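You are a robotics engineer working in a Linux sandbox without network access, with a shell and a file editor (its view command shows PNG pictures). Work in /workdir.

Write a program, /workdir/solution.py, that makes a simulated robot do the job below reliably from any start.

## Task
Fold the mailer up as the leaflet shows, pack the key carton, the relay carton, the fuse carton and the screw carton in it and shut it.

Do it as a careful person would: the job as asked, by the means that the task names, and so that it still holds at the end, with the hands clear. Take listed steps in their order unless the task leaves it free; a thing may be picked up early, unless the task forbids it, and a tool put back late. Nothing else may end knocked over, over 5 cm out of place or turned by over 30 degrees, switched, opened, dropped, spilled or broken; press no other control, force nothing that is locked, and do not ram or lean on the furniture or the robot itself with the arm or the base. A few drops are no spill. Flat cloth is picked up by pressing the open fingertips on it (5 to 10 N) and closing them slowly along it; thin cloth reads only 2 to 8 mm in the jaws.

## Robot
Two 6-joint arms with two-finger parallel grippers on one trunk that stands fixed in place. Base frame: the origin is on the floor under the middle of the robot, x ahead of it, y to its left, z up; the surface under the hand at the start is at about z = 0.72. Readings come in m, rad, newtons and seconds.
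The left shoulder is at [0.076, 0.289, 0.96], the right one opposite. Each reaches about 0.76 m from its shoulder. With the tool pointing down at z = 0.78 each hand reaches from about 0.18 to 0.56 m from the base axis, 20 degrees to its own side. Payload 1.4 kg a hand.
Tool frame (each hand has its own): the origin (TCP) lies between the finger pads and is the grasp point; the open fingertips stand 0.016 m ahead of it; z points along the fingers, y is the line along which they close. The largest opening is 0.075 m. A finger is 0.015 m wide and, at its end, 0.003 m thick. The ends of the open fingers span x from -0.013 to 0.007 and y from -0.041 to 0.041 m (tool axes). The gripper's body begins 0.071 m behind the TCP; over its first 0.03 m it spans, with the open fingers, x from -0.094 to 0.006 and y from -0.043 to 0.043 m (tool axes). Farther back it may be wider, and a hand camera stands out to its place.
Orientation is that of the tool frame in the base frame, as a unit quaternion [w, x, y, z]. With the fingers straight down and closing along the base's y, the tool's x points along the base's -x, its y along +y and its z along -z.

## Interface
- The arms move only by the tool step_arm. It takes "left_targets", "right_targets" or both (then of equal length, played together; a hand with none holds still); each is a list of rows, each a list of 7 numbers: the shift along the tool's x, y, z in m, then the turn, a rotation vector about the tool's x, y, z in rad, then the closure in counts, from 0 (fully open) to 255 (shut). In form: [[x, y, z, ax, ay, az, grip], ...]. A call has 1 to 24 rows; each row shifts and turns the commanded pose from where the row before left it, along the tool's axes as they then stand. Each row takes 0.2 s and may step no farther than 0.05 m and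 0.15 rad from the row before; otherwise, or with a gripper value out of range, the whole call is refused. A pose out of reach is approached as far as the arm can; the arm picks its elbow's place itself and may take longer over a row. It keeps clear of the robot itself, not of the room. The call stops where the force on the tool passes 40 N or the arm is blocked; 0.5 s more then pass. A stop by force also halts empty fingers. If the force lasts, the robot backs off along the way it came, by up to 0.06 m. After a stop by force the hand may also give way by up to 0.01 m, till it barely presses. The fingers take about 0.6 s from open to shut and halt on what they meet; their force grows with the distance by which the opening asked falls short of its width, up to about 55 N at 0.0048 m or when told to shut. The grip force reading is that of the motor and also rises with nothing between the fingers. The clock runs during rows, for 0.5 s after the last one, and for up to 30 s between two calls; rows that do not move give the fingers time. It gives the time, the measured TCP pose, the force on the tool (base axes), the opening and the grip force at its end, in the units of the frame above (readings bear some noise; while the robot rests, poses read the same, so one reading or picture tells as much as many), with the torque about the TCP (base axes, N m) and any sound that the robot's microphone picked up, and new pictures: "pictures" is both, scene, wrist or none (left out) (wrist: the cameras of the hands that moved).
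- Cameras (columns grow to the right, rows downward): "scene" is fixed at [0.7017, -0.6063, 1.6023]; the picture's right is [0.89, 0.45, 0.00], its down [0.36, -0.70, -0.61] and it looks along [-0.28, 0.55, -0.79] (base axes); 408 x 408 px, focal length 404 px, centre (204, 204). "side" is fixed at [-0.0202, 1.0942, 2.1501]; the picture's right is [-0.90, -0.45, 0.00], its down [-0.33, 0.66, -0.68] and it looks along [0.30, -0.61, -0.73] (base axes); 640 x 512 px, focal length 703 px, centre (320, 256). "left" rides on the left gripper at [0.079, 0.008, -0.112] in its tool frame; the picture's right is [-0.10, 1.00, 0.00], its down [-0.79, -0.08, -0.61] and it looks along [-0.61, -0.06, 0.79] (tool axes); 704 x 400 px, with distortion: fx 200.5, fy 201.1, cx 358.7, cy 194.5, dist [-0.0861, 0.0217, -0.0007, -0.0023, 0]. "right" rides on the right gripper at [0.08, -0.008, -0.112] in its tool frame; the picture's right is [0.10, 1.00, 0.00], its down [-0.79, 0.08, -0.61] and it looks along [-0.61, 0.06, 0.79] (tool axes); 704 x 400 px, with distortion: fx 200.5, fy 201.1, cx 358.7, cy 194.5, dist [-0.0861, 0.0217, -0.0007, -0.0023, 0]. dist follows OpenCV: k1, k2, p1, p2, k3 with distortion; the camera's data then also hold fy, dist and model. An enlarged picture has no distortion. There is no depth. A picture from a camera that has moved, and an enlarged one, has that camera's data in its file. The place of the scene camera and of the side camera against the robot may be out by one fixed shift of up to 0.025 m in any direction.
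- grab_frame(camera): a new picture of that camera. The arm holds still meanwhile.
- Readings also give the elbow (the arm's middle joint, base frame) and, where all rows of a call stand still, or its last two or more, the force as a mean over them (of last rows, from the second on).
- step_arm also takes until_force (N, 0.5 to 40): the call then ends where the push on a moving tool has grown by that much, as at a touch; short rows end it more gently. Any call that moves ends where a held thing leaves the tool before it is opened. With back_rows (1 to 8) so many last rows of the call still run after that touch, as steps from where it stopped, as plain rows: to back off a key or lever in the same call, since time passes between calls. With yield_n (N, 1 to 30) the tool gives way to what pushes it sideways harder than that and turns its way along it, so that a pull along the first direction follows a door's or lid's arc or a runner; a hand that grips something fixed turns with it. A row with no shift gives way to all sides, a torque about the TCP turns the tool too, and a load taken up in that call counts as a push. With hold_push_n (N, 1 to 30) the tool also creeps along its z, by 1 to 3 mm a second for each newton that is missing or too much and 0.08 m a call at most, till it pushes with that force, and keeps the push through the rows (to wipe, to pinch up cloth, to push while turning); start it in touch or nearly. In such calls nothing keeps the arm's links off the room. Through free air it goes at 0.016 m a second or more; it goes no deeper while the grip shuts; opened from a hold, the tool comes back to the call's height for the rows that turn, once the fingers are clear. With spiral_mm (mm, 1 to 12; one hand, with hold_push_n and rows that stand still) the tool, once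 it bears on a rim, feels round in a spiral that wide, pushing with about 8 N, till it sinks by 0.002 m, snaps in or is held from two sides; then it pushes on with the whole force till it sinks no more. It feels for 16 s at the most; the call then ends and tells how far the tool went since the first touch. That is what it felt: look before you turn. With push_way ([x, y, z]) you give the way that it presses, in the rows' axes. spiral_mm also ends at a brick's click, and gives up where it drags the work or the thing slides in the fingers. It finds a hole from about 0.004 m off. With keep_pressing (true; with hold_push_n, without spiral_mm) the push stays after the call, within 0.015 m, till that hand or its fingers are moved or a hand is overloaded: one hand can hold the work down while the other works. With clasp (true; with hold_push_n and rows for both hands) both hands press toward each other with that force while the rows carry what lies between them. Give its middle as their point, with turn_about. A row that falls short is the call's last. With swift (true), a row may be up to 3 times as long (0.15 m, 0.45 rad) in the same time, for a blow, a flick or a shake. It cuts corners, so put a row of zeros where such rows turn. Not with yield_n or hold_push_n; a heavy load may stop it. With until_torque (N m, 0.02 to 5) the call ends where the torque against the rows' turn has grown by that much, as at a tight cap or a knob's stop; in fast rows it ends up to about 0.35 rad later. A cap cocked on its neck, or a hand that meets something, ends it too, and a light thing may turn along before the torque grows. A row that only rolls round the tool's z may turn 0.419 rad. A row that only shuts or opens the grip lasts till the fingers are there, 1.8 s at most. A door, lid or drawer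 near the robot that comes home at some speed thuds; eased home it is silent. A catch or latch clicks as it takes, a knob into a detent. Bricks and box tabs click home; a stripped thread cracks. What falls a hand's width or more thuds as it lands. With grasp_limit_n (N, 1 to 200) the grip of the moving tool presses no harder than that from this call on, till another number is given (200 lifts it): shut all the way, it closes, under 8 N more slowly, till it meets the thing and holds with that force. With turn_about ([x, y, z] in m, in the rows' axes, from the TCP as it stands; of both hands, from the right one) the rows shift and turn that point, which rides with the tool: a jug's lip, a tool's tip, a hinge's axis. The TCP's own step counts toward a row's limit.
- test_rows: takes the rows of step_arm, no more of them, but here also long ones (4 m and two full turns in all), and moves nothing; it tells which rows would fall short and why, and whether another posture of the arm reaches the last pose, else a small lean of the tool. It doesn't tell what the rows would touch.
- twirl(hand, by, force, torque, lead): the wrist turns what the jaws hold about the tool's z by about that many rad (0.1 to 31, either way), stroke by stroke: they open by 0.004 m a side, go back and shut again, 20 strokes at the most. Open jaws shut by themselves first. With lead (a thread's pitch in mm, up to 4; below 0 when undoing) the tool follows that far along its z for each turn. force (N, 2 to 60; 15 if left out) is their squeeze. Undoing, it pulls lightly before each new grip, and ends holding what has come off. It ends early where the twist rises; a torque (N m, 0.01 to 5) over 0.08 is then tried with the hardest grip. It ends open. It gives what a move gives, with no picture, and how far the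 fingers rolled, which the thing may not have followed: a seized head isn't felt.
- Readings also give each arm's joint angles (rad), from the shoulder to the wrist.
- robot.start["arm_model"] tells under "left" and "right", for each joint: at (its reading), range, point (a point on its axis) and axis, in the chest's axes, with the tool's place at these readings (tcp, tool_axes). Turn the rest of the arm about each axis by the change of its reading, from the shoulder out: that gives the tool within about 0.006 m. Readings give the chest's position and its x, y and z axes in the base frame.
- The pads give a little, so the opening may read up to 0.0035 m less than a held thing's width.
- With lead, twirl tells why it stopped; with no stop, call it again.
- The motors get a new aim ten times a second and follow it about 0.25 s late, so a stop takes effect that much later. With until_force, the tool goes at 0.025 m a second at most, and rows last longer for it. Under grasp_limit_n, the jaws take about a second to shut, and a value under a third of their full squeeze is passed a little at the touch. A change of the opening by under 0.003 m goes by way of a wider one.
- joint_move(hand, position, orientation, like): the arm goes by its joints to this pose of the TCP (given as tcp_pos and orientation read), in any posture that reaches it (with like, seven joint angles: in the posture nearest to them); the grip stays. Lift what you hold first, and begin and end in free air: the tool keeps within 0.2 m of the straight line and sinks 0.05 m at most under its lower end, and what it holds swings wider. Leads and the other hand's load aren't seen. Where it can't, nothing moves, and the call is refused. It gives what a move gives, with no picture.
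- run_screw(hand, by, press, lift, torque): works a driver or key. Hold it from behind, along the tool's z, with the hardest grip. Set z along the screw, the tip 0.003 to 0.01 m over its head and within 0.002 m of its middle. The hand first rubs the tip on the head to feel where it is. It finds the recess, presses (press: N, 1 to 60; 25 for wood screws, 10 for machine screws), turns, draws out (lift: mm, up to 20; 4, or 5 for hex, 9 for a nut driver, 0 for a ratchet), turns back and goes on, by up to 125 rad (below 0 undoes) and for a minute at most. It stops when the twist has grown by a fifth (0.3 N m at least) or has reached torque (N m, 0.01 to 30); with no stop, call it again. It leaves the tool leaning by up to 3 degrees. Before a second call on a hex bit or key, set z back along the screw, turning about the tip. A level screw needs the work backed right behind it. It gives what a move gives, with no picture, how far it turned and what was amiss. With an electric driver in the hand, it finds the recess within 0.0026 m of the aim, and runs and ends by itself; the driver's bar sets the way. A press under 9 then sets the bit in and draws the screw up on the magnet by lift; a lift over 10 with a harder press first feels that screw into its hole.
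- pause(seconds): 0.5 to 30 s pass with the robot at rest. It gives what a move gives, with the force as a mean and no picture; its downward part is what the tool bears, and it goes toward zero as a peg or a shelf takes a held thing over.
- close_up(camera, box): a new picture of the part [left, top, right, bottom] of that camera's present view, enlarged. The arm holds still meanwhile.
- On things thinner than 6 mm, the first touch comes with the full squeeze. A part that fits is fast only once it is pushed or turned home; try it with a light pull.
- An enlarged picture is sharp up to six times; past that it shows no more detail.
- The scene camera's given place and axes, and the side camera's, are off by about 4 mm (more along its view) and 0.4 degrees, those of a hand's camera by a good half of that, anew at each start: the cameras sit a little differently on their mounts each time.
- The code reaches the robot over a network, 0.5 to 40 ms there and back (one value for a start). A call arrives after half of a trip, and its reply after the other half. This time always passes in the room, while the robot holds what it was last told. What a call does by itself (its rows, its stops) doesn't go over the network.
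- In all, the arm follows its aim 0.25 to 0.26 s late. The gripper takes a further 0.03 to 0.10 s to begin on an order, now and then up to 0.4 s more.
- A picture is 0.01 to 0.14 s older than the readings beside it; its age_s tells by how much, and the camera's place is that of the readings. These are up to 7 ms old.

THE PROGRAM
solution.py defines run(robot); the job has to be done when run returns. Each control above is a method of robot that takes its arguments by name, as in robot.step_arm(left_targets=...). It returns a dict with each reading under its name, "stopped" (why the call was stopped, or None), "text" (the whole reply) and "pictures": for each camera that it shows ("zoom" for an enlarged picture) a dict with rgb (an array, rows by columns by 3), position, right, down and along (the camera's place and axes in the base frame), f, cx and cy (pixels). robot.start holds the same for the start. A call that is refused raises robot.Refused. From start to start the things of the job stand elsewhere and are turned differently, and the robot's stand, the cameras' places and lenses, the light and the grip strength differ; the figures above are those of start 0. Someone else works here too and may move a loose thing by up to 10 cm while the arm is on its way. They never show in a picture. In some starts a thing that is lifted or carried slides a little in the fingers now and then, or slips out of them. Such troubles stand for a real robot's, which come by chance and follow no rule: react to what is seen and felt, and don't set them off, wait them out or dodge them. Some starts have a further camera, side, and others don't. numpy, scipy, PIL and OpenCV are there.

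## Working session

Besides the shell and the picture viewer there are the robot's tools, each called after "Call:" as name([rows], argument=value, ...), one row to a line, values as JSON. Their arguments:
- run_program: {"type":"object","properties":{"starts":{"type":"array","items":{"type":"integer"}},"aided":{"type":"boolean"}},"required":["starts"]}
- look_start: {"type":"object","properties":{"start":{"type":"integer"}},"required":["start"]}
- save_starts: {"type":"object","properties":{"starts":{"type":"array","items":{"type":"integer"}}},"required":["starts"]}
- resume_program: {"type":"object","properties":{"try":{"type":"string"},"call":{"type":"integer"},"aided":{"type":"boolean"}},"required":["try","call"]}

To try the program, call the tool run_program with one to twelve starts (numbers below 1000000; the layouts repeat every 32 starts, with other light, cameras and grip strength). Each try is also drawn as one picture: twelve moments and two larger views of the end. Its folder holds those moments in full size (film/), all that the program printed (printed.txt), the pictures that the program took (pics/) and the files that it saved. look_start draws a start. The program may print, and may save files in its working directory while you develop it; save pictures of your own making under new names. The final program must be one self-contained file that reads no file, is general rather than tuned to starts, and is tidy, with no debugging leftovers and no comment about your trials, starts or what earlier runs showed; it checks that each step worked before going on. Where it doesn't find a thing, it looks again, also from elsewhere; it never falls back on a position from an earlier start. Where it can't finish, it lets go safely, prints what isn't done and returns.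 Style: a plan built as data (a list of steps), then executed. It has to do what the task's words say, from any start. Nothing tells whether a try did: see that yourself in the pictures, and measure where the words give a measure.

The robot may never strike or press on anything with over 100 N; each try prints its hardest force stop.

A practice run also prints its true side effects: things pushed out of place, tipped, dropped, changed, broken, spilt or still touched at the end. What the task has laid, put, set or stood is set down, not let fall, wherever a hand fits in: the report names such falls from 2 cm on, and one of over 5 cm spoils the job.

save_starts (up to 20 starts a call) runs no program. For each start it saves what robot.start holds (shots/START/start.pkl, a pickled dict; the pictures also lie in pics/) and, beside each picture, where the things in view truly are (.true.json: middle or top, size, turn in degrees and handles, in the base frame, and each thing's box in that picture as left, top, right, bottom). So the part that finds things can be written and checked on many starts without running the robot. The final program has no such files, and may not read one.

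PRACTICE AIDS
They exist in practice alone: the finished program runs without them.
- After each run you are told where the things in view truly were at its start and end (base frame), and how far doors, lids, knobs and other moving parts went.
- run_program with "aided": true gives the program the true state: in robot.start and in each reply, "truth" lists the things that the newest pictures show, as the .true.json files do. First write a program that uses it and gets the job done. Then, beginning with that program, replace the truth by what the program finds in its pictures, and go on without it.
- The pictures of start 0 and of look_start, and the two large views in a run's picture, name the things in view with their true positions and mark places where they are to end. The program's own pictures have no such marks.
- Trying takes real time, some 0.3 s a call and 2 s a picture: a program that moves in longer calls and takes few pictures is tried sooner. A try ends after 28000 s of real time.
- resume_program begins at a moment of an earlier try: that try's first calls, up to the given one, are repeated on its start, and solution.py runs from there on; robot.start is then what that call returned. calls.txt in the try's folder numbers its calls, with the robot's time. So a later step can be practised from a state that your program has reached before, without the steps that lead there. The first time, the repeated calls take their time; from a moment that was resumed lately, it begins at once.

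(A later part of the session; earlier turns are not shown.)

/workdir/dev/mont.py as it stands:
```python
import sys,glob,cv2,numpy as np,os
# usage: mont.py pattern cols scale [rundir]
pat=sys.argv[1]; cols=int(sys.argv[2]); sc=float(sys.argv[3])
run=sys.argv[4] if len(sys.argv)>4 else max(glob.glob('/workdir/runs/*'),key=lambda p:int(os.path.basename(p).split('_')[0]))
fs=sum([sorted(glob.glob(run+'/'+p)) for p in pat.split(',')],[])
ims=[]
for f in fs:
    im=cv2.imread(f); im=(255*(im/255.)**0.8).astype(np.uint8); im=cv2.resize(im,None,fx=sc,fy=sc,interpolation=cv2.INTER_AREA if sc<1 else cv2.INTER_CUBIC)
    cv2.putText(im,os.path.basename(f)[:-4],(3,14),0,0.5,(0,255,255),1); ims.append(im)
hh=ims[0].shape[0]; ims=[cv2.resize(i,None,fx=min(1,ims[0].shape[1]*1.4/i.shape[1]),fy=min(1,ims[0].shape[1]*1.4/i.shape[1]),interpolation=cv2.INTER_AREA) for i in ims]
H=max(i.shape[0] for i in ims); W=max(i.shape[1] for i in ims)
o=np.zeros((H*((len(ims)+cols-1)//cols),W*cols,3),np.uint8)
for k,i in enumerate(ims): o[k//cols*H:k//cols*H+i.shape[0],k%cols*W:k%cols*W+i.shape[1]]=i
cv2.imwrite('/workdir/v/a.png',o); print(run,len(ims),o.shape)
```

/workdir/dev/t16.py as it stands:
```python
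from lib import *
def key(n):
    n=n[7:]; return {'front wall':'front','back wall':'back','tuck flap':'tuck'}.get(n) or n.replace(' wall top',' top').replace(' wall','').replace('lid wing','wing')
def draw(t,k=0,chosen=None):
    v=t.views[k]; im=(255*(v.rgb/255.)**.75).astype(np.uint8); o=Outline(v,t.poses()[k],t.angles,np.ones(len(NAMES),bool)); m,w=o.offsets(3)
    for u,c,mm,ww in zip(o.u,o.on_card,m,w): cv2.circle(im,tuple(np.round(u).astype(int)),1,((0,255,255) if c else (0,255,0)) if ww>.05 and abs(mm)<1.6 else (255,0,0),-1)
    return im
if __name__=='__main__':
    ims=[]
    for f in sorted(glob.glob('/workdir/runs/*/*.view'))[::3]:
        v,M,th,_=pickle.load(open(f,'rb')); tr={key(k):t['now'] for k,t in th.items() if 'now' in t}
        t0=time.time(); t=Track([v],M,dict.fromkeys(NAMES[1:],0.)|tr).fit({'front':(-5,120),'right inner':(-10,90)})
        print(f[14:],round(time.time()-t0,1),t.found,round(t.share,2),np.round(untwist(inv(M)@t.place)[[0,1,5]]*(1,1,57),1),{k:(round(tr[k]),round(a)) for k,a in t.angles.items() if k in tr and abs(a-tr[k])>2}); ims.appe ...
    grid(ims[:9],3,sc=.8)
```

```bash
cd /workdir; wc -l src/*.py; cat src/p8d_shut.py; cat src/p9_plan.py
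```

```text
   91 src/p1_geom.py
  119 src/p2_arm.py
   76 src/p3_mailer.py
  173 src/p4_see.py
  156 src/p5a_track.py
   83 src/p5b_bench.py
  117 src/p6_rig.py
  125 src/p7_job.py
  173 src/p8a_prepare.py
  142 src/p8b_cartons.py
  309 src/p8c_fold.py
  113 src/p8d_shut.py
   55 src/p9_plan.py
 1732 total


# ---------------------------------------------------------------- steps: shutting it

WING_PINCH = (54, 60, 121)


def on_wing(angle, force=0, depth=0, out=0, **more):
    """One finger behind the wing, the other behind the lid."""
    (p, axes), R = on('right wing', (134.4, 182.4, -depth), {'back': 90, 'right wing': angle}), stance(52, 0, 0)
    opening = (42 * sin(angle) + 14) * (angle > 0)
    return to(p - R[:, 2] * out, R, axes[:, 2] * force, opening, (1, -opening / 2, 16), **more)


def pinch_wing(job, side):
    """With the other hand holding the front wall, fold a wing in and squeeze it flat on the lid."""
    take_front(job, -side, 68, 34, 200)
    job.go(side, [to((230, 20, 150), stance(30, 0, 45), opening=0, tip=TIP), on_wing(0, 0, 22, 50), on_wing(0, 0, 22)], to(push=(0, 0, -10)), wait=2)
    job.go(side, [on_wing(*point) for point in ((0, 0, 12), (15, 1.5, 8), (30, 2, 6), (50, 2.3, 4), (70, 2.5, 2), (90, 2.5),
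                                                (105, 2.5), (120, 2), (135, 1), (150,), (163,))], speed=8, wait=2)
    job.go(side, to(WING_PINCH, tip=TIP))
    job.grip(side, 200)
    job.go(side, to(), wait=3)
    if not 4.5 < job.arm(side).gap < 12:
        raise Trouble('the wing is not between the fingers')


def leave_wing(job, side):
    job.go(side, [on_wing(angle) for angle in (150, 135, 120, 100, 80)] + [on_wing(75, out=70, speed=25)], speed=12)


def fold_wing(job, side):
    name = f'{hand_of(side)} wing'
    pinch_wing(job, side)
    leave_wing(job, side)
    job.go(side, REST)
    leave_front(job, -side)
    job.rest()
    job.see(span('lid', -20, 25) + span(name, 0, 130))
    job.expect(name, 87, 125)


def caging(lid, squeeze=5, swing=2):
    """One finger keeps the tuck flap bent while the other lies on the lid."""
    forward = max(0, lid - 32)
    slant, R = lid - forward, stance(np.interp(lid, (0, 40), (10, 0)), forward, 180)
    opening = 35 * (cos(slant + 22) + sin(slant + 22) * sin(slant) / cos(slant)) + 3
    p, axes = on('tuck', (35, 279.1, 0), {'back': 90, 'lid': lid, 'tuck': 112})
    return to(p, R, axes[:, 2] * squeeze - swing * np.array([0, cos(lid), sin(lid)]), opening, (1, opening / 2, 16))


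def fold_tuck(job):
    """While the left hand keeps the lid by its wing, bend the tuck flap over and keep it so."""
    def behind(angle, radius, force=0, way=0):
        return to((30, 61.5 - radius * sin(angle), 182.6 + radius * cos(angle)), stance(*lookup(((0, 20, 12), (90, 10, 5)), angle), 180),
                  (0, -force * cos(way), -force * sin(way)), 54, (1, 27, 16))
    pinch_wing(job, LEFT)
    leave_front(job, RIGHT)
    job.go(RIGHT, [to((150, 0, 265), stance(20, 15, 150), opening=54, tip=TIP), behind(-12, 84), behind(-24, 48)], to(WING_PINCH), wait=2)
    angle, force, radius = -15, 4, 43
    for _ in range(18):
        job.go(RIGHT, behind(min(angle + 14, 106), radius, force, angle + 8), to(WING_PINCH, push=(0, force * cos(angle + 8), 0)), speed=8, wait=2)
        ahead, above = 61.5 + 2 * (job.tip(LEFT)[1] - 60) - job.tip(RIGHT)[1], job.tip(RIGHT)[2] - 182.6
        last, angle = angle, np.degrees(np.arctan2(ahead, above))
        if angle > 102:
            break
        force, radius = min(force + (angle - last < 7), 9), np.clip(radius + .6 * (42 - np.hypot(ahead, above)), 36, 56)
    else:
        raise Trouble('the tuck flap does not bend')
    job.go(RIGHT, caging(0), to(WING_PINCH), speed=6, wait=2)
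    leave_wing(job, LEFT)
    job.angles.update({'left wing': 103, 'tuck': 111})


def swing_lid(job):
    """With a left fingertip on the side wall, swing the lid down till the tuck flap is behind the front wall."""
    def pin(z, force=0, x=100, **more):
        return to((x, -25, z), stance(42, 0, 10), (0, 0, -force), opening=0, tip=(-4.7, 0, 16), **more)

    def polar(p):
        return np.hypot(p[1] - 61.5, p[2] - 62.9), np.degrees(np.arctan2(61.5 - p[1], p[2] - 62.9))
    job.go(LEFT, pin(100, x=150), wait=2)
    job.see(span('lid', -10, 30), LEFT)
    job.go(LEFT, [pin(80, speed=15), pin(72, speed=6)], wait=3)
    job.steer(LEFT, [pin(72)])
    job.go(LEFT, [pin(67, 2, speed=3), pin(66, 15)], wait=3)
    if job.tip(LEFT)[2] < 58:
        raise Trouble('the fingertip slipped off the side wall')
    (radius, start), lid, squeeze, swing = polar(caging(0)['p']), 0, 4, 2
    for _ in range(22):
        job.go(RIGHT, caging(min(lid + 9, 70), squeeze, swing), speed=5, wait=2)
        reach, angle = polar(job.tip(RIGHT))
        gain, lid = angle - start - lid, angle - start
        if lid > 68:
            return
        squeeze = np.clip(squeeze + .25 * (reach - radius), 1, 9)
        swing = np.clip(swing + .6 * (gain < min(5, 68 - lid + gain)) - .6 * (gain > 11), 0, 6)
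    raise Trouble('the lid does not come down')


def press_lid(job):
    def on_lid(angle, force, forward=0, opening=OPEN):
        p, axes = on('lid', (35, 206, 0), {'back': 90, 'lid': angle})
        return to(p, stance(0, forward, 180), axes[:, 2] * force, opening, (1, -opening / 2, 16))
    job.go(RIGHT, [on_lid(71, 3, 22, 48), on_lid(72, 4, 8, 60), on_lid(74, 5, 0, 72)], speed=5, spin=.08, wait=2)
    job.relax(LEFT)
    job.go(LEFT, [to((100, -25, 68)), to((125, -25, 85), speed=10), REST])
    job.go(RIGHT, [on_lid(80, 6), on_lid(87, 7), on_lid(91, 12)], speed=5, wait=3)
    job.go(RIGHT, [on_lid(88, 0), to((90, -20, 140), speed=12)], speed=5)
    job.rest()
    job.angles.update({'lid': 90, 'tuck': 90, 'left wing': 90, 'right wing': 90})
    job.see(span('lid', 0, 95))
    job.expect('lid', 86, 96)


# ---------------------------------------------------------------- the plan

Step = namedtuple('Step', 'title action arguments creases back', defaults=((), None, 0))
TRIES = 4
LID = span('back', 60, 115) + span('lid', -20, 95) + span('left wing', 0, 140) + span('right wing', 0, 140) + span('tuck', 0, 120)
PLAN = [
    Step('find the mailer and the cartons', survey),
    Step('choose the working place', plan_route),
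    *[Step(f'clear the way of the {name} carton', clear, (name,)) for name in CARTONS],
    Step('slide the blank to the working place', slide, (), []),
    Step('fold the front wall up', fold_front, (), with_ears('front'), back=1),
    Step('lift the back wall', start_back, (), with_ears('back')),
    Step('fold the back wall up', fold_back, (), with_ears('back'), back=1),
    Step('bring the mailer within reach of both hands', carry, (STATION,), WALLS),
    *[Step(f'fold the {hand_of(side)} {wall} ear in', fold_ear, (side, wall), WALLS + span(f'{hand_of(side)} {wall} ear', -60, 130))
      for side in (RIGHT, LEFT) for wall in ('back', 'front')],
    *[Step(f'bend the {hand_of(side)} side flap up', start_side, (side,), WALLS + flap_shapes(hand_of(side))) for side in (RIGHT, LEFT)],
    Step('square the front wall', square_front, (), WALLS),
    Step('square the back wall', square_back, (), WALLS),
    *[Step(f'fold the {hand_of(side)} side wall up and lock it', fold_side, (side,), flap_shapes(hand_of(side))) for side in (RIGHT, LEFT)],
    Step('bring the box in front of the robot', carry, (PACKING,), WALLS),
    *[Step(f'pack the {name} carton', pack, (name,), []) for name in CARTONS],
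    Step('fold the right wing', fold_wing, (RIGHT,), LID),
    Step('fold the left wing and the tuck flap', fold_tuck, (), LID),
    Step('swing the lid down', swing_lid, (), LID, back=1),
    Step('press the lid shut', press_lid, (), LID, back=2)]


def execute(job, plan, done=0):
    """Do the steps in turn. After a failure the hands let go, and the work resumes `back` steps earlier."""
    failures, troubles = Counter(), (Trouble, job.robot.Refused)
    while done < len(plan):
        step = plan[done]
        try:
            step.action(job, *step.arguments)
            done += 1
        except troubles as trouble:
            print(f'Could not {step.title}: {trouble}')
            failures[done] += 1
            try:
                job.recover(step.creases)
            except troubles as trouble:
                print(f'Could not get the hands clear: {trouble}')
                failures[done] = TRIES
            if failures[done] >= TRIES:
                break
            done -= step.back
    return plan[done:]


def run(robot):
    left = execute(Job(robot), PLAN)
    print('Not done: ' + '; '.join(step.title for step in left) if left else 'The mailer is folded, packed and shut.')
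```

```bash
cd /workdir; cat src/p6_rig.py src/p7_job.py; cat dev/over.py; ls runs | tail -5; ls runs/083_start60
```

```text
# ---------------------------------------------------------------- moving


class Trouble(Exception):
    """A step cannot be done."""


def to(p=None, R=None, push=(0, 0, 0), opening=None, tip=None, speed=None):
    """A waypoint: where the tool's point `tip` goes, the tool's orientation, its push in N and the opening."""
    return dict(p=p, R=R, push=np.array(push, float), opening=opening, tip=tip, speed=speed)


def as_list(path):
    return path if isinstance(path, list) else [path]


def row_between(A, B, opening):
    v = untwist(inv(A) @ B)
    return [*map(float, v[:3] / 1e3), *map(float, v[3:]), int(round(255 * (1 - opening / OPEN)))]


def in_rows(sent, script):
    """The script, a list of {hand: (pose, opening)}, with steps put in where a row would be too long."""
    rows = []
    for order in script:
        steps = [untwist(inv(sent[h]) @ T) for h, (T, _) in order.items()]
        n = int(max(max(np.linalg.norm(v[:3]) / 49, np.linalg.norm(v[3:]) / .148) for v in steps)) + 1
        rows += [{h: (blend(sent[h], T, i / n), opening) for h, (T, opening) in order.items()} for i in range(1, n + 1)]
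        sent = {h: T for h, (T, _) in order.items()}
    return rows


class Rig:
    """The robot: both arms, moved along waypoints, and its cameras."""

    def __init__(self, robot):
        self.robot = robot
        self.arms = {h: Arm(robot.start, h) for h in HANDS}
        self.clicks, self.stopped = 0, False

    def call(self, control, **arguments):
        reply = getattr(self.robot, control)(**arguments)
        if 'left_tcp_pos' in reply:
            for arm in self.arms.values():
                arm.read(reply)
            self.clicks += reply['text'].partition('heard:')[2].count('click')
        return reply

    def views(self, reply):
        return [View(picture, self.arms.get(name)) for name, picture in reply['pictures'].items()]

    def look(self, *cameras):
        return [self.views(self.call('grab_frame', camera=c))[0] for c in cameras]

    def orders(self, arm, path, place, speed, spin):
        """The commanded poses and openings, row by row, that take one arm along its waypoints."""
        orders = []
        for point in path:
            arm.tip = arm.tip if point['tip'] is None else np.array(point['tip'], float)
            arm.opening = arm.opening if point['opening'] is None else point['opening']
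            A, push = arm.aim @ frame(arm.tip), place[:3, :3] @ point['push']
            B = frame(A[:3, 3] if point['p'] is None else apply(place, point['p']),
                      A[:3, :3] if point['R'] is None else place[:3, :3] @ point['R'])
            for A, B in arm.legs(A, B):
                v = untwist(inv(A) @ B)
                n = int(max(np.linalg.norm(v[:3]) / (point['speed'] or speed), np.linalg.norm(v[3:]) / spin,
                            np.linalg.norm(push - arm.push) / 4) * .999) + 1
                for t in np.arange(1, n + 1) / n:
                    arm.aim = blend(A, B, t) @ frame(-arm.tip)
                    orders.append((arm.command(arm.aim, arm.push + (push - arm.push) * t), arm.opening))
                arm.push = push
        return orders

    def move(self, place, paths, speed=35, spin=.13, wait=1, **options):
        """Play waypoints, given per hand in the frame `place`; speed and spin are per row."""
        orders = {h: self.orders(self.arms[h], as_list(p), place, speed, spin) for h, p in paths.items()}
        self.play([{h: o[min(i, len(o) - 1)] for h, o in orders.items()} for i in range(max(map(len, orders.values())) + wait)], **options)

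    def play(self, script, carrying=False, **options):
        """Send the script. A stop because card has left a finger is passed over, unless a hand is carrying."""
        while script:
            sent = {h: arm.sent for h, arm in self.arms.items()}
            script, self.stopped = in_rows(sent, script), True
            rows = {h + '_targets': [row_between(A, *order[h]) for A, order in zip([sent[h]] + [order[h][0] for order in script], script[:24])]
                    for h in script[0]}
            reply = self.call('step_arm', **rows, **options)
            slip = re.search(r'row (\d+).*left the tool', reply['stopped'] or '')
            if slip and not carrying:
                script = [{h: (sent[h], arm.opening) for h, arm in self.arms.items()} | order for order in script[int(slip[1]):] or script[-1:]]
                for hand, arm in self.arms.items():
                    arm.sent, arm.adrift = read_pose(reply, hand), True
            elif reply['stopped'] or 'out of reach' in reply['text']:
                raise Trouble(reply['stopped'] or 'a pose was out of reach')
            else:
                for hand, (T, _) in script[:24][-1].items():
                    self.arms[hand].sent = T
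                script, self.stopped = script[24:], False

    def anchor(self):
        """After a stop the arms hold commands that are known only roughly: give them exact ones. For free air only."""
        for hand, arm in self.arms.items():
            if arm.adrift:
                x, y, z, w = Rotation.from_matrix(arm.sent[:3, :3]).as_quat()
                self.call('joint_move', hand=hand, position=list(map(float, arm.sent[:3, 3] / 1e3)), orientation=list(map(float, (w, x, y, z))))
                arm.adrift = False

    def draw_back(self):
        """Stop pushing, let go and draw both hands back."""
        reply = self.call('pause', seconds=.5)
        for arm in self.arms.values():
            if self.stopped:
                arm.restart(reply)
            arm.bias, arm.adrift = np.zeros(6), arm.adrift or self.stopped
        self.move(np.eye(4), {h: to() for h in HANDS})
        self.move(np.eye(4), {h: to(opening=min(a.gap + 20, OPEN) * (a.gap > 1)) for h, a in self.arms.items()}, wait=2, grasp_limit_n=200)
        self.move(np.eye(4), {h: to(apply(a.aim, a.tip - (0, 0, 30)) + (0, 0, 45)) for h, a in self.arms.items()}, speed=12)
        self.anchor()


# ---------------------------------------------------------------- the job
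# Side 1 is the right, side -1 the left. Waypoints are written for the right hand and mirrored for the left.

RIGHT, LEFT = 1, -1
ROOM = flat_frame(0, 0, -90)
REST = to((200, -30, 120), stance(30, 5, 100), opening=0, tip=TIP)


def hand_of(side):
    return HANDS[side > 0]


def mirror(point, side):
    across, fingers = np.diag([side, 1., 1]), np.diag([1., side, 1])
    return point | {key: change(point[key]) for key, change in (
        ('p', across.dot), ('push', across.dot), ('tip', fingers.dot), ('R', lambda R: across @ R @ fingers)) if point[key] is not None}


def on(panel, point, angles):
    """A point of the flat blank, and its panel's axes, with the creases at these angles."""
    T = panel_frames(angles)[panel]
    return apply(T, point), T[:3, :3]


class Job(Rig):
    """The robot with what it knows of the mailer, the cartons and the bench."""

    def __init__(self, robot):
        super().__init__(robot)
        self.place, self.angles = None, dict.fromkeys(NAMES[1:], 0.)
        self.cartons, self.bench, self.route, self.held = {}, None, None, None

    def arm(self, side):
        return self.arms[hand_of(side)]

    def near(self):
        """The place nearest to the mailer's round which both hands move freely."""
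        return flat_frame(np.clip(self.place[0, 3], 360, 420), np.clip(self.place[1, 3], -120, 0), -90)

    def tip(self, side):
        """Where this hand's working point is."""
        return apply(inv(self.place) @ self.arm(side).pose(), self.arm(side).tip) * (side, 1, 1)

    def aim(self, side):
        return apply(inv(self.place) @ self.arm(side).aim, self.arm(side).tip) * (side, 1, 1)

    def go(self, side, own=None, other=None, place=None, **options):
        paths = {hand_of(s): [mirror(point, s) for point in as_list(path)] for s, path in ((side, own), (-side, other)) if path}
        self.move(self.place if place is None else place, paths, **options)

    def steer(self, side, path, **options):
        """Go point by point, leaning against what holds the hand back."""
        for point in path:
            self.go(side, point, wait=0, **options)
            self.arm(side).steer()

    def relax(self, side):
        self.arm(side).bias = np.zeros(6)

    def grip(self, side, force):
        push = self.place[:3, :3].T @ self.arm(side).push * (side, 1, 1)
        self.go(side, to(opening=0, push=push), grasp_limit_n=force)
        return self.arm(side).gap

    def open(self, side, opening):
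        self.go(side, to(opening=opening), wait=2, grasp_limit_n=200)

    def hold(self, side, ready, spot, R):
        """This hand goes along `ready` while the other one presses the mailer down at `spot`."""
        if self.held == (side, spot):
            return self.go(side, ready, wait=2)
        self.release()
        self.go(side, ready, [to((*spot, 110), R, opening=0, tip=TIP), to((*spot, 15), speed=20), to((*spot, 2), push=(0, 0, -2), speed=4),
                              to(push=(0, 0, -2)), to(push=(0, 0, -20))], wait=2)
        self.held = side, spot

    def release(self):
        if self.held:
            side, self.held = self.held[0], None
            self.go(side, other=[to(), to((*self.aim(-side)[:2], 110), speed=25), REST])

    def rest(self):
        self.release()
        self.go(RIGHT, REST, REST, self.near(), wait=2)
        self.anchor()

    def recover(self, creases):
        """Get the hands clear, and see how things stand."""
        self.held = None
        self.draw_back()
        if self.place is not None:
            self.go(RIGHT, *(to((*self.aim(side)[:2], max(self.aim(side)[2], 130))) for side in (RIGHT, LEFT)), speed=20)
            self.rest()
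        if creases is not None:
            self.see(creases)

    def see(self, loose=(), side=None):
        """Look with the free hands, and update the mailer's place and the angles of the loose creases."""
        sides = [side] if side else [self.held[0]] if self.held else [LEFT, RIGHT]
        for again in range(3):
            views = self.look(*map(hand_of, sides))
            track = Track(views, self.place, self.angles).fit(loose)
            if track.share < .6:
                track = max(track, Track(views, self.place, self.angles).search().fit(loose), key=lambda t: t.share)
            if track.share > .5 and track.found > 40:
                self.place = track.place
                return self.angles.update({name: track.angles[name] for name in creases_in(loose)})
            self.move(np.eye(4), {hand_of(s): to(apply(self.arm(s).aim, self.arm(s).tip) + (0, -25 * s, 25)) for s in sides}, wait=2)
        raise Trouble('the mailer is not seen')

    def see_closely(self, side):
        """The place of the flat panels as this hand sees them from where it hovers."""
        view = self.look(hand_of(side))[0]
        flat = [name for name in NAMES if all(abs(a) < 5 for crease, a in self.angles.items() if carried_by(name, crease))]
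        T, _, found = fit_flat(view, self.place, flat)
        shift = untwist(inv(self.place) @ view.pose @ T)
        if found < 50 or np.abs(shift[:3]).max() > 15 or np.abs(shift[3:]).max() > .06:
            raise Trouble('the mailer is not where it was')
        return view.pose @ T

    def expect(self, name, low, high):
        if not low <= self.angles[name] <= high:
            raise Trouble(f'the {name} panel stands at {self.angles[name]:.0f} degrees')
"""Dev overlay: logs, records views, saves states, resumes."""
import sys,os; sys.path.insert(0,'/workdir/dev')
import lib
from lib import *
from t16 import key
import traceback
def where():
    f=sys._getframe(); o=[]
    while f:
        if '/src/p8' in f.f_code.co_filename: o.append(f'{f.f_code.co_name}:{f.f_lineno}')
        f=f.f_back
    return o[0] if o else '-'
def SH(n): return {'front':'F','back':'B','lid':'lid','tuck':'tuck'}.get(n) or ''.join(w[0] for w in n.split())
def tframe(t): return flat_frame(*np.array(t['centre'][:2])*1e3,t['yaw'],z=t['foot_top_z'][0]*1e3)
class Dev(Job):
    def __init__(s,robot,fix=True):
        s.robot=robot; s.full=open('full.txt','w'); s.out=open('log.txt','w'); s.tr=open('trace.txt','w'); s.step=0; s.r=robot.start
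        if robot.start['t']>0:
            me=np.r_[robot.start['t']/50,robot.start['left_joint angles'],robot.start['right_joint angles']]
            c=[(round(np.abs(np.array(k)-me).max(),3),-int(f.split('/')[3][:3]),f) for f in glob.glob('/workdir/runs/*/s*.key') for k in [json.load(open(f))]]
            d,_,f=min(c); s.__dict__.update(pickle.load(open(f[:-3]+'st','rb'))); s.p('resumed',f[14:],d)
        else:
            s.calls=0; s.th={}; s.new={}; Job.__init__(s,robot); s.note(robot.start)
        s.fix=fix; s.line=''
        for a in s.arms.values(): a.adrift=getattr(a,'adrift',False)
    def p(s,*a): print(*a,file=s.out,flush=True); print('>>',*a,file=s.tr,flush=True)
    def note(s,r):
        s.full.write(f'#{s.calls} '+r['text']+'\n\n'); s.full.flush(); s.r=r
        if r.get('truth') and r.get('pictures'): s.new.update({t['name']:t for t in r['truth']}); s.th.update(s.new)
    def call(s,c,**k):
        if c=='step_arm': s.new={}
        try: r=Job.call(s,c,**k)
        except s.robot.Refused as e: s.p('  REFUSED',where(),str(e)[:200]); raise
        s.calls+=1; s.note(r)
        if 'left the tool' in (r.get('stopped') or ''): s.p(f'  #{s.calls} {where()} left the tool')
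        if 'left_tcp_pos' in r: s.key=[r['t']/50,*r['left_joint angles'],*r['right_joint angles']]
        return r
    def move(s,place,paths,**k):
        try: Job.move(s,place,paths,**k)
        finally:
            M=np.eye(4) if s.place is None else s.place; o=f"#{s.calls} {s.r.get('t',0):.0f}s {where()} "
            for h in paths:
                a=s.arms[h]; t=apply(inv(M)@a.pose(),a.tip); o+=f"{h[0].upper()}{ints(t)} e{ints(t-apply(inv(M)@a.aim,a.tip))} F{ints(M[:3,:3].T@a.force)} "
                if a.room(a.goal)<.03: o+=f'!!room{a.goal} '
                if abs(a.gap-a.opening)>1.5: o+=f"gap{a.gap:.1f} "
            extra=[l for l in s.r['text'].split('\n') if not l.startswith(('left_','right_','t:','chest','stopped','stops so')) and 'joints allow' not in l]
            if s.r.get('stopped'): o+='STOP '+s.r['stopped'][:150]
            if extra: o+=' | '+' '.join(extra)[:200]
            if any(f in SPY[0] for f in stack()) and not s.r.get('stopped'):
                r0=s.r; s.call('grab_frame',camera='scene'); o+=' {'+' '.join(f'{SH(n)}{t:.0f}' for n,t in s.truths().items() if n.split()[-1] in SPY[1])+s.off()+'}'; s.r=r0
            print(o,file=s.tr,flush=True)
            if 'STOP' in o or '!!' in o or (extra and 'click' not in o): s.p('  '+o)
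    def look(s,*c):
        V=Job.look(s,*c)
        for v in V: v.call=s.calls; v.th=dict(s.new)
        s.last=V; return V
    def dump(s,name,obj):
        def lean(v):
            w=object.__new__(View); w.__dict__.update(v.__dict__); w.image=None; w.arm=None; return w
        obj=dict(obj); obj['views']=[lean(v) for v in obj['views']]; pickle.dump(obj,open(f'{name}{s.calls:03d}.pk','wb'))
    def truths(s): return {key(k):t['now'] for k,t in s.new.items() if 'now' in t and k.startswith('mailer')}
    def off(s):
        if 'mailer' not in s.new: return ''
        d=inv(tframe(s.new['mailer']))@s.place; return f" d{ints(d[:2,3])},{yaw_of(d):.1f}"+(f" tilt{s.new['mailer']['tilt']}" if s.new['mailer']['tilt'] else '')
    def see(s,loose=(),side=None):
        P,A,err=s.place,dict(s.angles),None; c0=s.calls
        try: Job.see(s,loose,side)
        except Trouble as e: err=e
        tr=s.truths(); d=inv(P)@s.place; s.dump('see',dict(views=s.last,place=P,angles=A,loose=loose,truth=tr,after=s.place,mailer=s.new.get('mailer')))
        o=f"  see#{s.calls} {TR[0].share:.2f}/{TR[0].found:.0f}{'+'*(s.calls-c0>2)} mv{ints(d[:2,3])},{yaw_of(d):.1f}{s.off()} "
        for n in creases_in(loose):
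            o+=f"{SH(n)}{s.angles[n]:.0f}"+(f"({tr[n]:.0f})" if n in tr and abs(tr[n]-s.angles[n])>2 else '')+' '
            if s.fix and n in tr and abs(tr[n]-s.angles[n])>6: s.angles[n]=tr[n]; o+='OVR '
        o+=' '.join(f"[{SH(n)}{t:.0f}]" for n,t in tr.items() if n not in creases_in(loose) and abs(t-s.angles[n])>6)
        s.p(o)
        if err: raise err
    def save(s):
        json.dump(s.key,open(f's{s.calls}.key','w'))
        pickle.dump({k:v for k,v in s.__dict__.items() if k not in('full','out','tr','robot','r','last')},open(f's{s.calls}.st','wb'))
    def zoom(s,name,cam='scene',p=(0,0,30),half=70):
        c=s.cam; u=c.project(apply(inv(c.pose)@s.place,p)); r=s.call('close_up',camera=cam,box=[int(u[0]-half),int(u[1]-half),int(u[0]+half),int(u[1]+half)])
        cv2.imwrite(name+'.png',r['pictures']['zoom']['rgb'][:,:,::-1])
TR=[None]; SPY=[(),()]
_fit=Track.fit
def fit(t,loose): TR[0]=t; return _fit(t,loose)
Track.fit=fit
def cerr(job,name,T):
    t=job.new.get(name+' carton') or job.th.get(name+' carton')
    if T is None or t is None: return 'None' if T is None else ints(T[:2,3])
    return f"{ints(T[:2,3])} d{ints(T[:2,3]-np.array(t['centre'][:2])*1e3)},{wrap(yaw_of(T)-t['yaw'],180):.0f}"+(f" tilt{t['tilt']}" if t['tilt'] else '')
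_see_carton,_locate=lib.see_carton,lib.locate
def see_carton(job,side,name,T,*a):
    R=_see_carton(job,side,name,T,*a); job.dump('car',dict(views=job.last,name=name,T=T,a=a,R=R)); job.p(f'  {where()}#{job.calls} {name[0]} {cerr(job,name,R)}'); return R
def locate(job,name,views=()):
    if views and name=='key': job.dump('sur',dict(views=views,th=job.th,place=job.place))
    T=_locate(job,name,views); job.p(f'  locate {name[0]} {cerr(job,name,T)}')
    t=job.th.get(name+' carton')
    if job.fix and t and np.linalg.norm(T[:2,3]-np.array(t['centre'][:2])*1e3)>35: job.p('  OVR'); return tframe(t)
    return T
lib.see_carton,lib.locate=see_carton,locate
def devrun(robot,last=99,fix=True,tries=3,skip=()):
    job=Dev(robot,fix); lib.TRIES=tries
    if not hasattr(job,'cam'): job.cam=View(robot.start['pictures']['scene']); job.cam.rgb=job.cam.image=None
    def wrapped(k,st):
        def act(job,*a):
            job.step=k; c=job.calls; t0=time.process_time()
            if k in skip: return
            if c: job.save()
            print(f'== {k} {st.title}',file=job.tr)
            try: st.action(job,*a)
            except (Trouble,robot.Refused) as e:
                job.p(f'{k} {st.action.__name__}{a} #{c}-{job.calls} FAIL {str(e)[:150]}')
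                if job.place is not None: job.zoom(f'z{job.calls:03d}',half=90); job.p('   ',' '.join(f'{SH(n)}{t:.0f}' for n,t in job.truths().items() if abs(t)>2),job.off())
                raise
            if job.calls>c: job.p(f"{k} {st.action.__name__} #{c} {job.key[0]*50:.0f}s"+(job.off() if k==0 else '')+(f' cpu{time.process_time()-t0:.0f}' if time.process_time()-t0>8 else ''))
            if st.action is plan_route: job.p(f'  edge{job.bench.edge:.0f} goal{ints(job.route[-1][:2,3])}')
        return st._replace(action=act)
    try: left=execute(job,[wrapped(k,st) for k,st in enumerate(PLAN[:last+1])],job.step)
    except Exception: job.p(traceback.format_exc()[-900:]); return job
    if not left and last<len(PLAN)-1: job.step=last+1; job.save()
    job.p('END',len(left),job.calls); return job
def stack():
    f=sys._getframe(); o=[]
    while f: o.append(f.f_code.co_name); f=f.f_back
    return o
079_start60
080_start60
081_start60
082_start60
083_start60
calls.txt
car341.pk
car345.pk
car349.pk
car351.pk
car355.pk
car359.pk
car361.pk
car366.pk
car370.pk
car373.pk
car377.pk
car381.pk
car384.pk
car389.pk
car393.pk
car396.pk
car401.pk
car405.pk
film
film.png
full.txt
log.txt
pics
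printed.txt
s339.key
s339.st
s371.key
s371.st
s382.key
s382.st
s394.key
s394.st
s406.key
s406.st
s422.key
s422.st
s445.key
s445.st
s474.key
s474.st
see422.pk
see448.pk
see486.pk
see495.pk
solution.py
trace.txt
z486.png
```

```bash
cd /workdir; cat runs/083_start60/log.txt | tail -20; sed -n '/== 28/,$p' runs/083_start60/trace.txt | cut -c1-220; cat dev/tr.sh dev/show.sh; ls runs/083_start60/film
```

```text
  pack:139#381 r [368,47] d[1,-5],1
23 pack #371 680s
  pick:51#384 f [480,-381] d[-4,-5],2
  transfer:71#389 f [354,-2] d[-2,1],3 tilt10
  pack:139#393 f [369,-4] d[-1,3],3
24 pack #382 707s
  pick:51#396 s [272,-461] d[-8,-7],-0
  transfer:71#401 s [354,-55] d[-2,2],4 tilt10
  pack:139#405 s [369,-57] d[0,3],-1
25 pack #394 737s
  see#422 0.74/724 mv[1,0],-0.1 d[1,4],-0.8 lid3(-1) rw98 [rt83] [ri96]
26 fold_wing #406 771s
27 fold_tuck #422 819s
  see#448 0.86/260 mv[5,6],0.3 d[3,0],-1.6 lid7(4) [rt83] [ri96]
28 swing_lid #445 846s
  see#486 0.98/915 mv[2,1],-0.0 d[3,2],-0.6 lid77 [rt83] [lw105] [tuck100]
29 press_lid() #474-486 FAIL the lid panel stands at 77 degrees
    rt83 lt93 rw95 ro90 rfe90 lo90 lw105 ri96 li86 lid78 tuck100 F90  d[3,2],-0.6
  see#495 0.97/847 mv[-1,0],0.0 d[3,2],-0.6 B93 lid77 lw135(105) OVR rw135(95) OVR tuck114(100) OVR [rt83]
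END 1 495
== 28 swing the lid down
#446 821s swing_lid:82 L[-149,-27,99] e[1,-2,-1] F[0,0,-2]  {tuck114 lid4 rw96 lw104 d[-2,-5],-1.8}
>>   see#448 0.86/260 mv[5,6],0.3 d[3,0],-1.6 lid7(4) [rt83] [ri96]
#449 824s swing_lid:84 L[-99,-30,69] e[1,-5,-3] F[0,-1,1]  {tuck114 lid4 lw104 rw96 d[3,0],-1.6}
#451 824s swing_lid:85 L[-99,-30,69] e[1,-5,-3] F[0,-1,1]  {tuck114 lid4 lw104 rw95 d[3,0],-1.6}
#453 827s swing_lid:86 L[-101,-28,64] e[-1,-3,-2] F[-1,-2,17]  {tuck113 lid4 lw104 rw95 d[3,0],-1.6}
#455 828s swing_lid:91 R[31,11,164] e[-4,-1,-2] F[-2,1,3]  {tuck115 lid9 lw104 rw95 d[3,0],-1.6}
#457 830s swing_lid:91 R[31,2,158] e[-4,7,2] F[-2,2,5]  {tuck115 lid11 lw104 rw95 d[3,0],-1.6}
#459 832s swing_lid:91 R[30,-3,156] e[-5,10,6] F[-2,2,4]  {tuck115 lid13 lw103 rw95 d[3,0],-1.6}
#461 833s swing_lid:91 R[31,-8,152] e[-4,9,6] F[0,2,2]  {tuck115 lid16 lw103 rw95 d[3,0],-1.6}
#463 835s swing_lid:91 R[32,-18,146] e[-3,3,5] F[-1,1,4]  {tuck113 lw103 lid22 rw95 d[2,1],-1.6}
#465 837s swing_lid:91 R[33,-27,136] e[-2,1,3] F[1,-1,3] gap39.5  {tuck114 lw103 lid31 rw95 d[2,1],-1.6}
#467 840s swing_lid:91 R[33,-36,123] e[-2,0,1] F[0,0,1]  {tuck115 lw103 lid39 rw95 d[2,1],-1.6}
#469 842s swing_lid:91 R[34,-43,107] e[-1,0,0] F[-3,0,4]  {tuck115 lw103 lid49 rw95 d[2,1],-1.6}
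#471 844s swing_lid:91 R[34,-49,90] e[-1,-1,-1] F[-2,0,2]  {lw103 tuck114 lid58 rw95 d[2,1],-1.6}
#473 846s swing_lid:91 R[34,-52,72] e[-1,-1,-1] F[0,-1,4]  {tuck114 lw103 lid67 rw95 d[2,1],-1.6}
>> 28 swing_lid #445 846s
== 29 press the lid shut
#475 849s press_lid:105 R[35,-17,82] e[0,-1,-7] F[-1,0,2]  {lw103 tuck100 lid76 rw95 d[2,1],-1.6}
#477 854s press_lid:107 L[-200,-31,118] e[0,-1,-2] F[0,0,0]  {tuck100 lid77 rw95 d[2,1],-0.6}
#479 857s press_lid:108 R[31,-14,79] e[-4,6,15] F[-1,-1,19]  {tuck99 lid78 rw95 d[2,1],-0.6}
#481 860s press_lid:109 R[90,-20,139] e[0,0,-1] F[-1,1,0]  {rw95 tuck100 lid78 lw105 d[1,1],-0.6}
#483 863s press_lid:110 R[201,-28,120] e[1,0,0] F[0,1,0] L[-199,-32,118] e[1,0,-2] F[0,2,0]  {rw95 lw105 lid78 d[1,1],-0.6}
>>   see#486 0.98/915 mv[2,1],-0.0 d[3,2],-0.6 lid77 [rt83] [lw105] [tuck100]
>> 29 press_lid() #474-486 FAIL the lid panel stands at 77 degrees
>>     rt83 lt93 rw95 ro90 rfe90 lo90 lw105 ri96 li86 lid78 tuck100 F90  d[3,2],-0.6
#489 866s - L[-201,-33,118] e[1,0,-2] F[0,1,0] R[198,-29,120] e[1,0,0] F[0,1,0] 
#490 867s - L[-201,-33,118] e[1,0,-2] F[-1,2,0] R[198,-28,120] e[1,0,0] F[0,0,0] 
#491 869s - L[-218,-37,189] e[0,-1,-2] F[0,0,-1] R[213,-31,192] e[1,1,1] F[0,0,0] 
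#492 870s - R[213,-31,192] e[1,1,1] F[0,0,0] L[-218,-36,189] e[0,-1,-2] F[0,1,-1] 
#493 872s - R[200,-28,120] e[0,0,0] F[0,0,1] L[-199,-31,119] e[1,1,-1] F[0,0,0] 
>>   see#495 0.97/847 mv[-1,0],0.0 d[3,2],-0.6 B93 lid77 lw135(105) OVR rw135(95) OVR tuck114(100) OVR [rt83]
>> END 1 495
#!/bin/bash
cd /workdir; r=$(ls -d runs/* | sort -n | tail -1); cut -c1-200 $r/trace.txt | sed 's/_side//; s/ [lr][oti]-\?[01]\b//g; s/{[lr][oti]-\?[01]\b/{/' | grep -v '^>>   #' | sed -n "${1:-1,\$}p"
#!/bin/bash
cd /workdir; n=$(ls runs | sort -n | tail -1 | cut -d_ -f1)
for r in runs/${n}_*; do echo "== $r"; cat $r/log.txt; grep -A12 Traceback $r/printed.txt | tail -8; done
[ -n "$1" ] && python3 dev/mont.py "$1" ${2:-3} ${3:-0.7} $(ls -d runs/${n}_start${4}* | head -1)
exit 0
00_572s.png
01_635s.png
02_748s.png
03_821s.png
04_824s.png
05_830s.png
06_833s.png
07_840s.png
08_844s.png
09_849s.png
10_860s.png
11_872s.png
```

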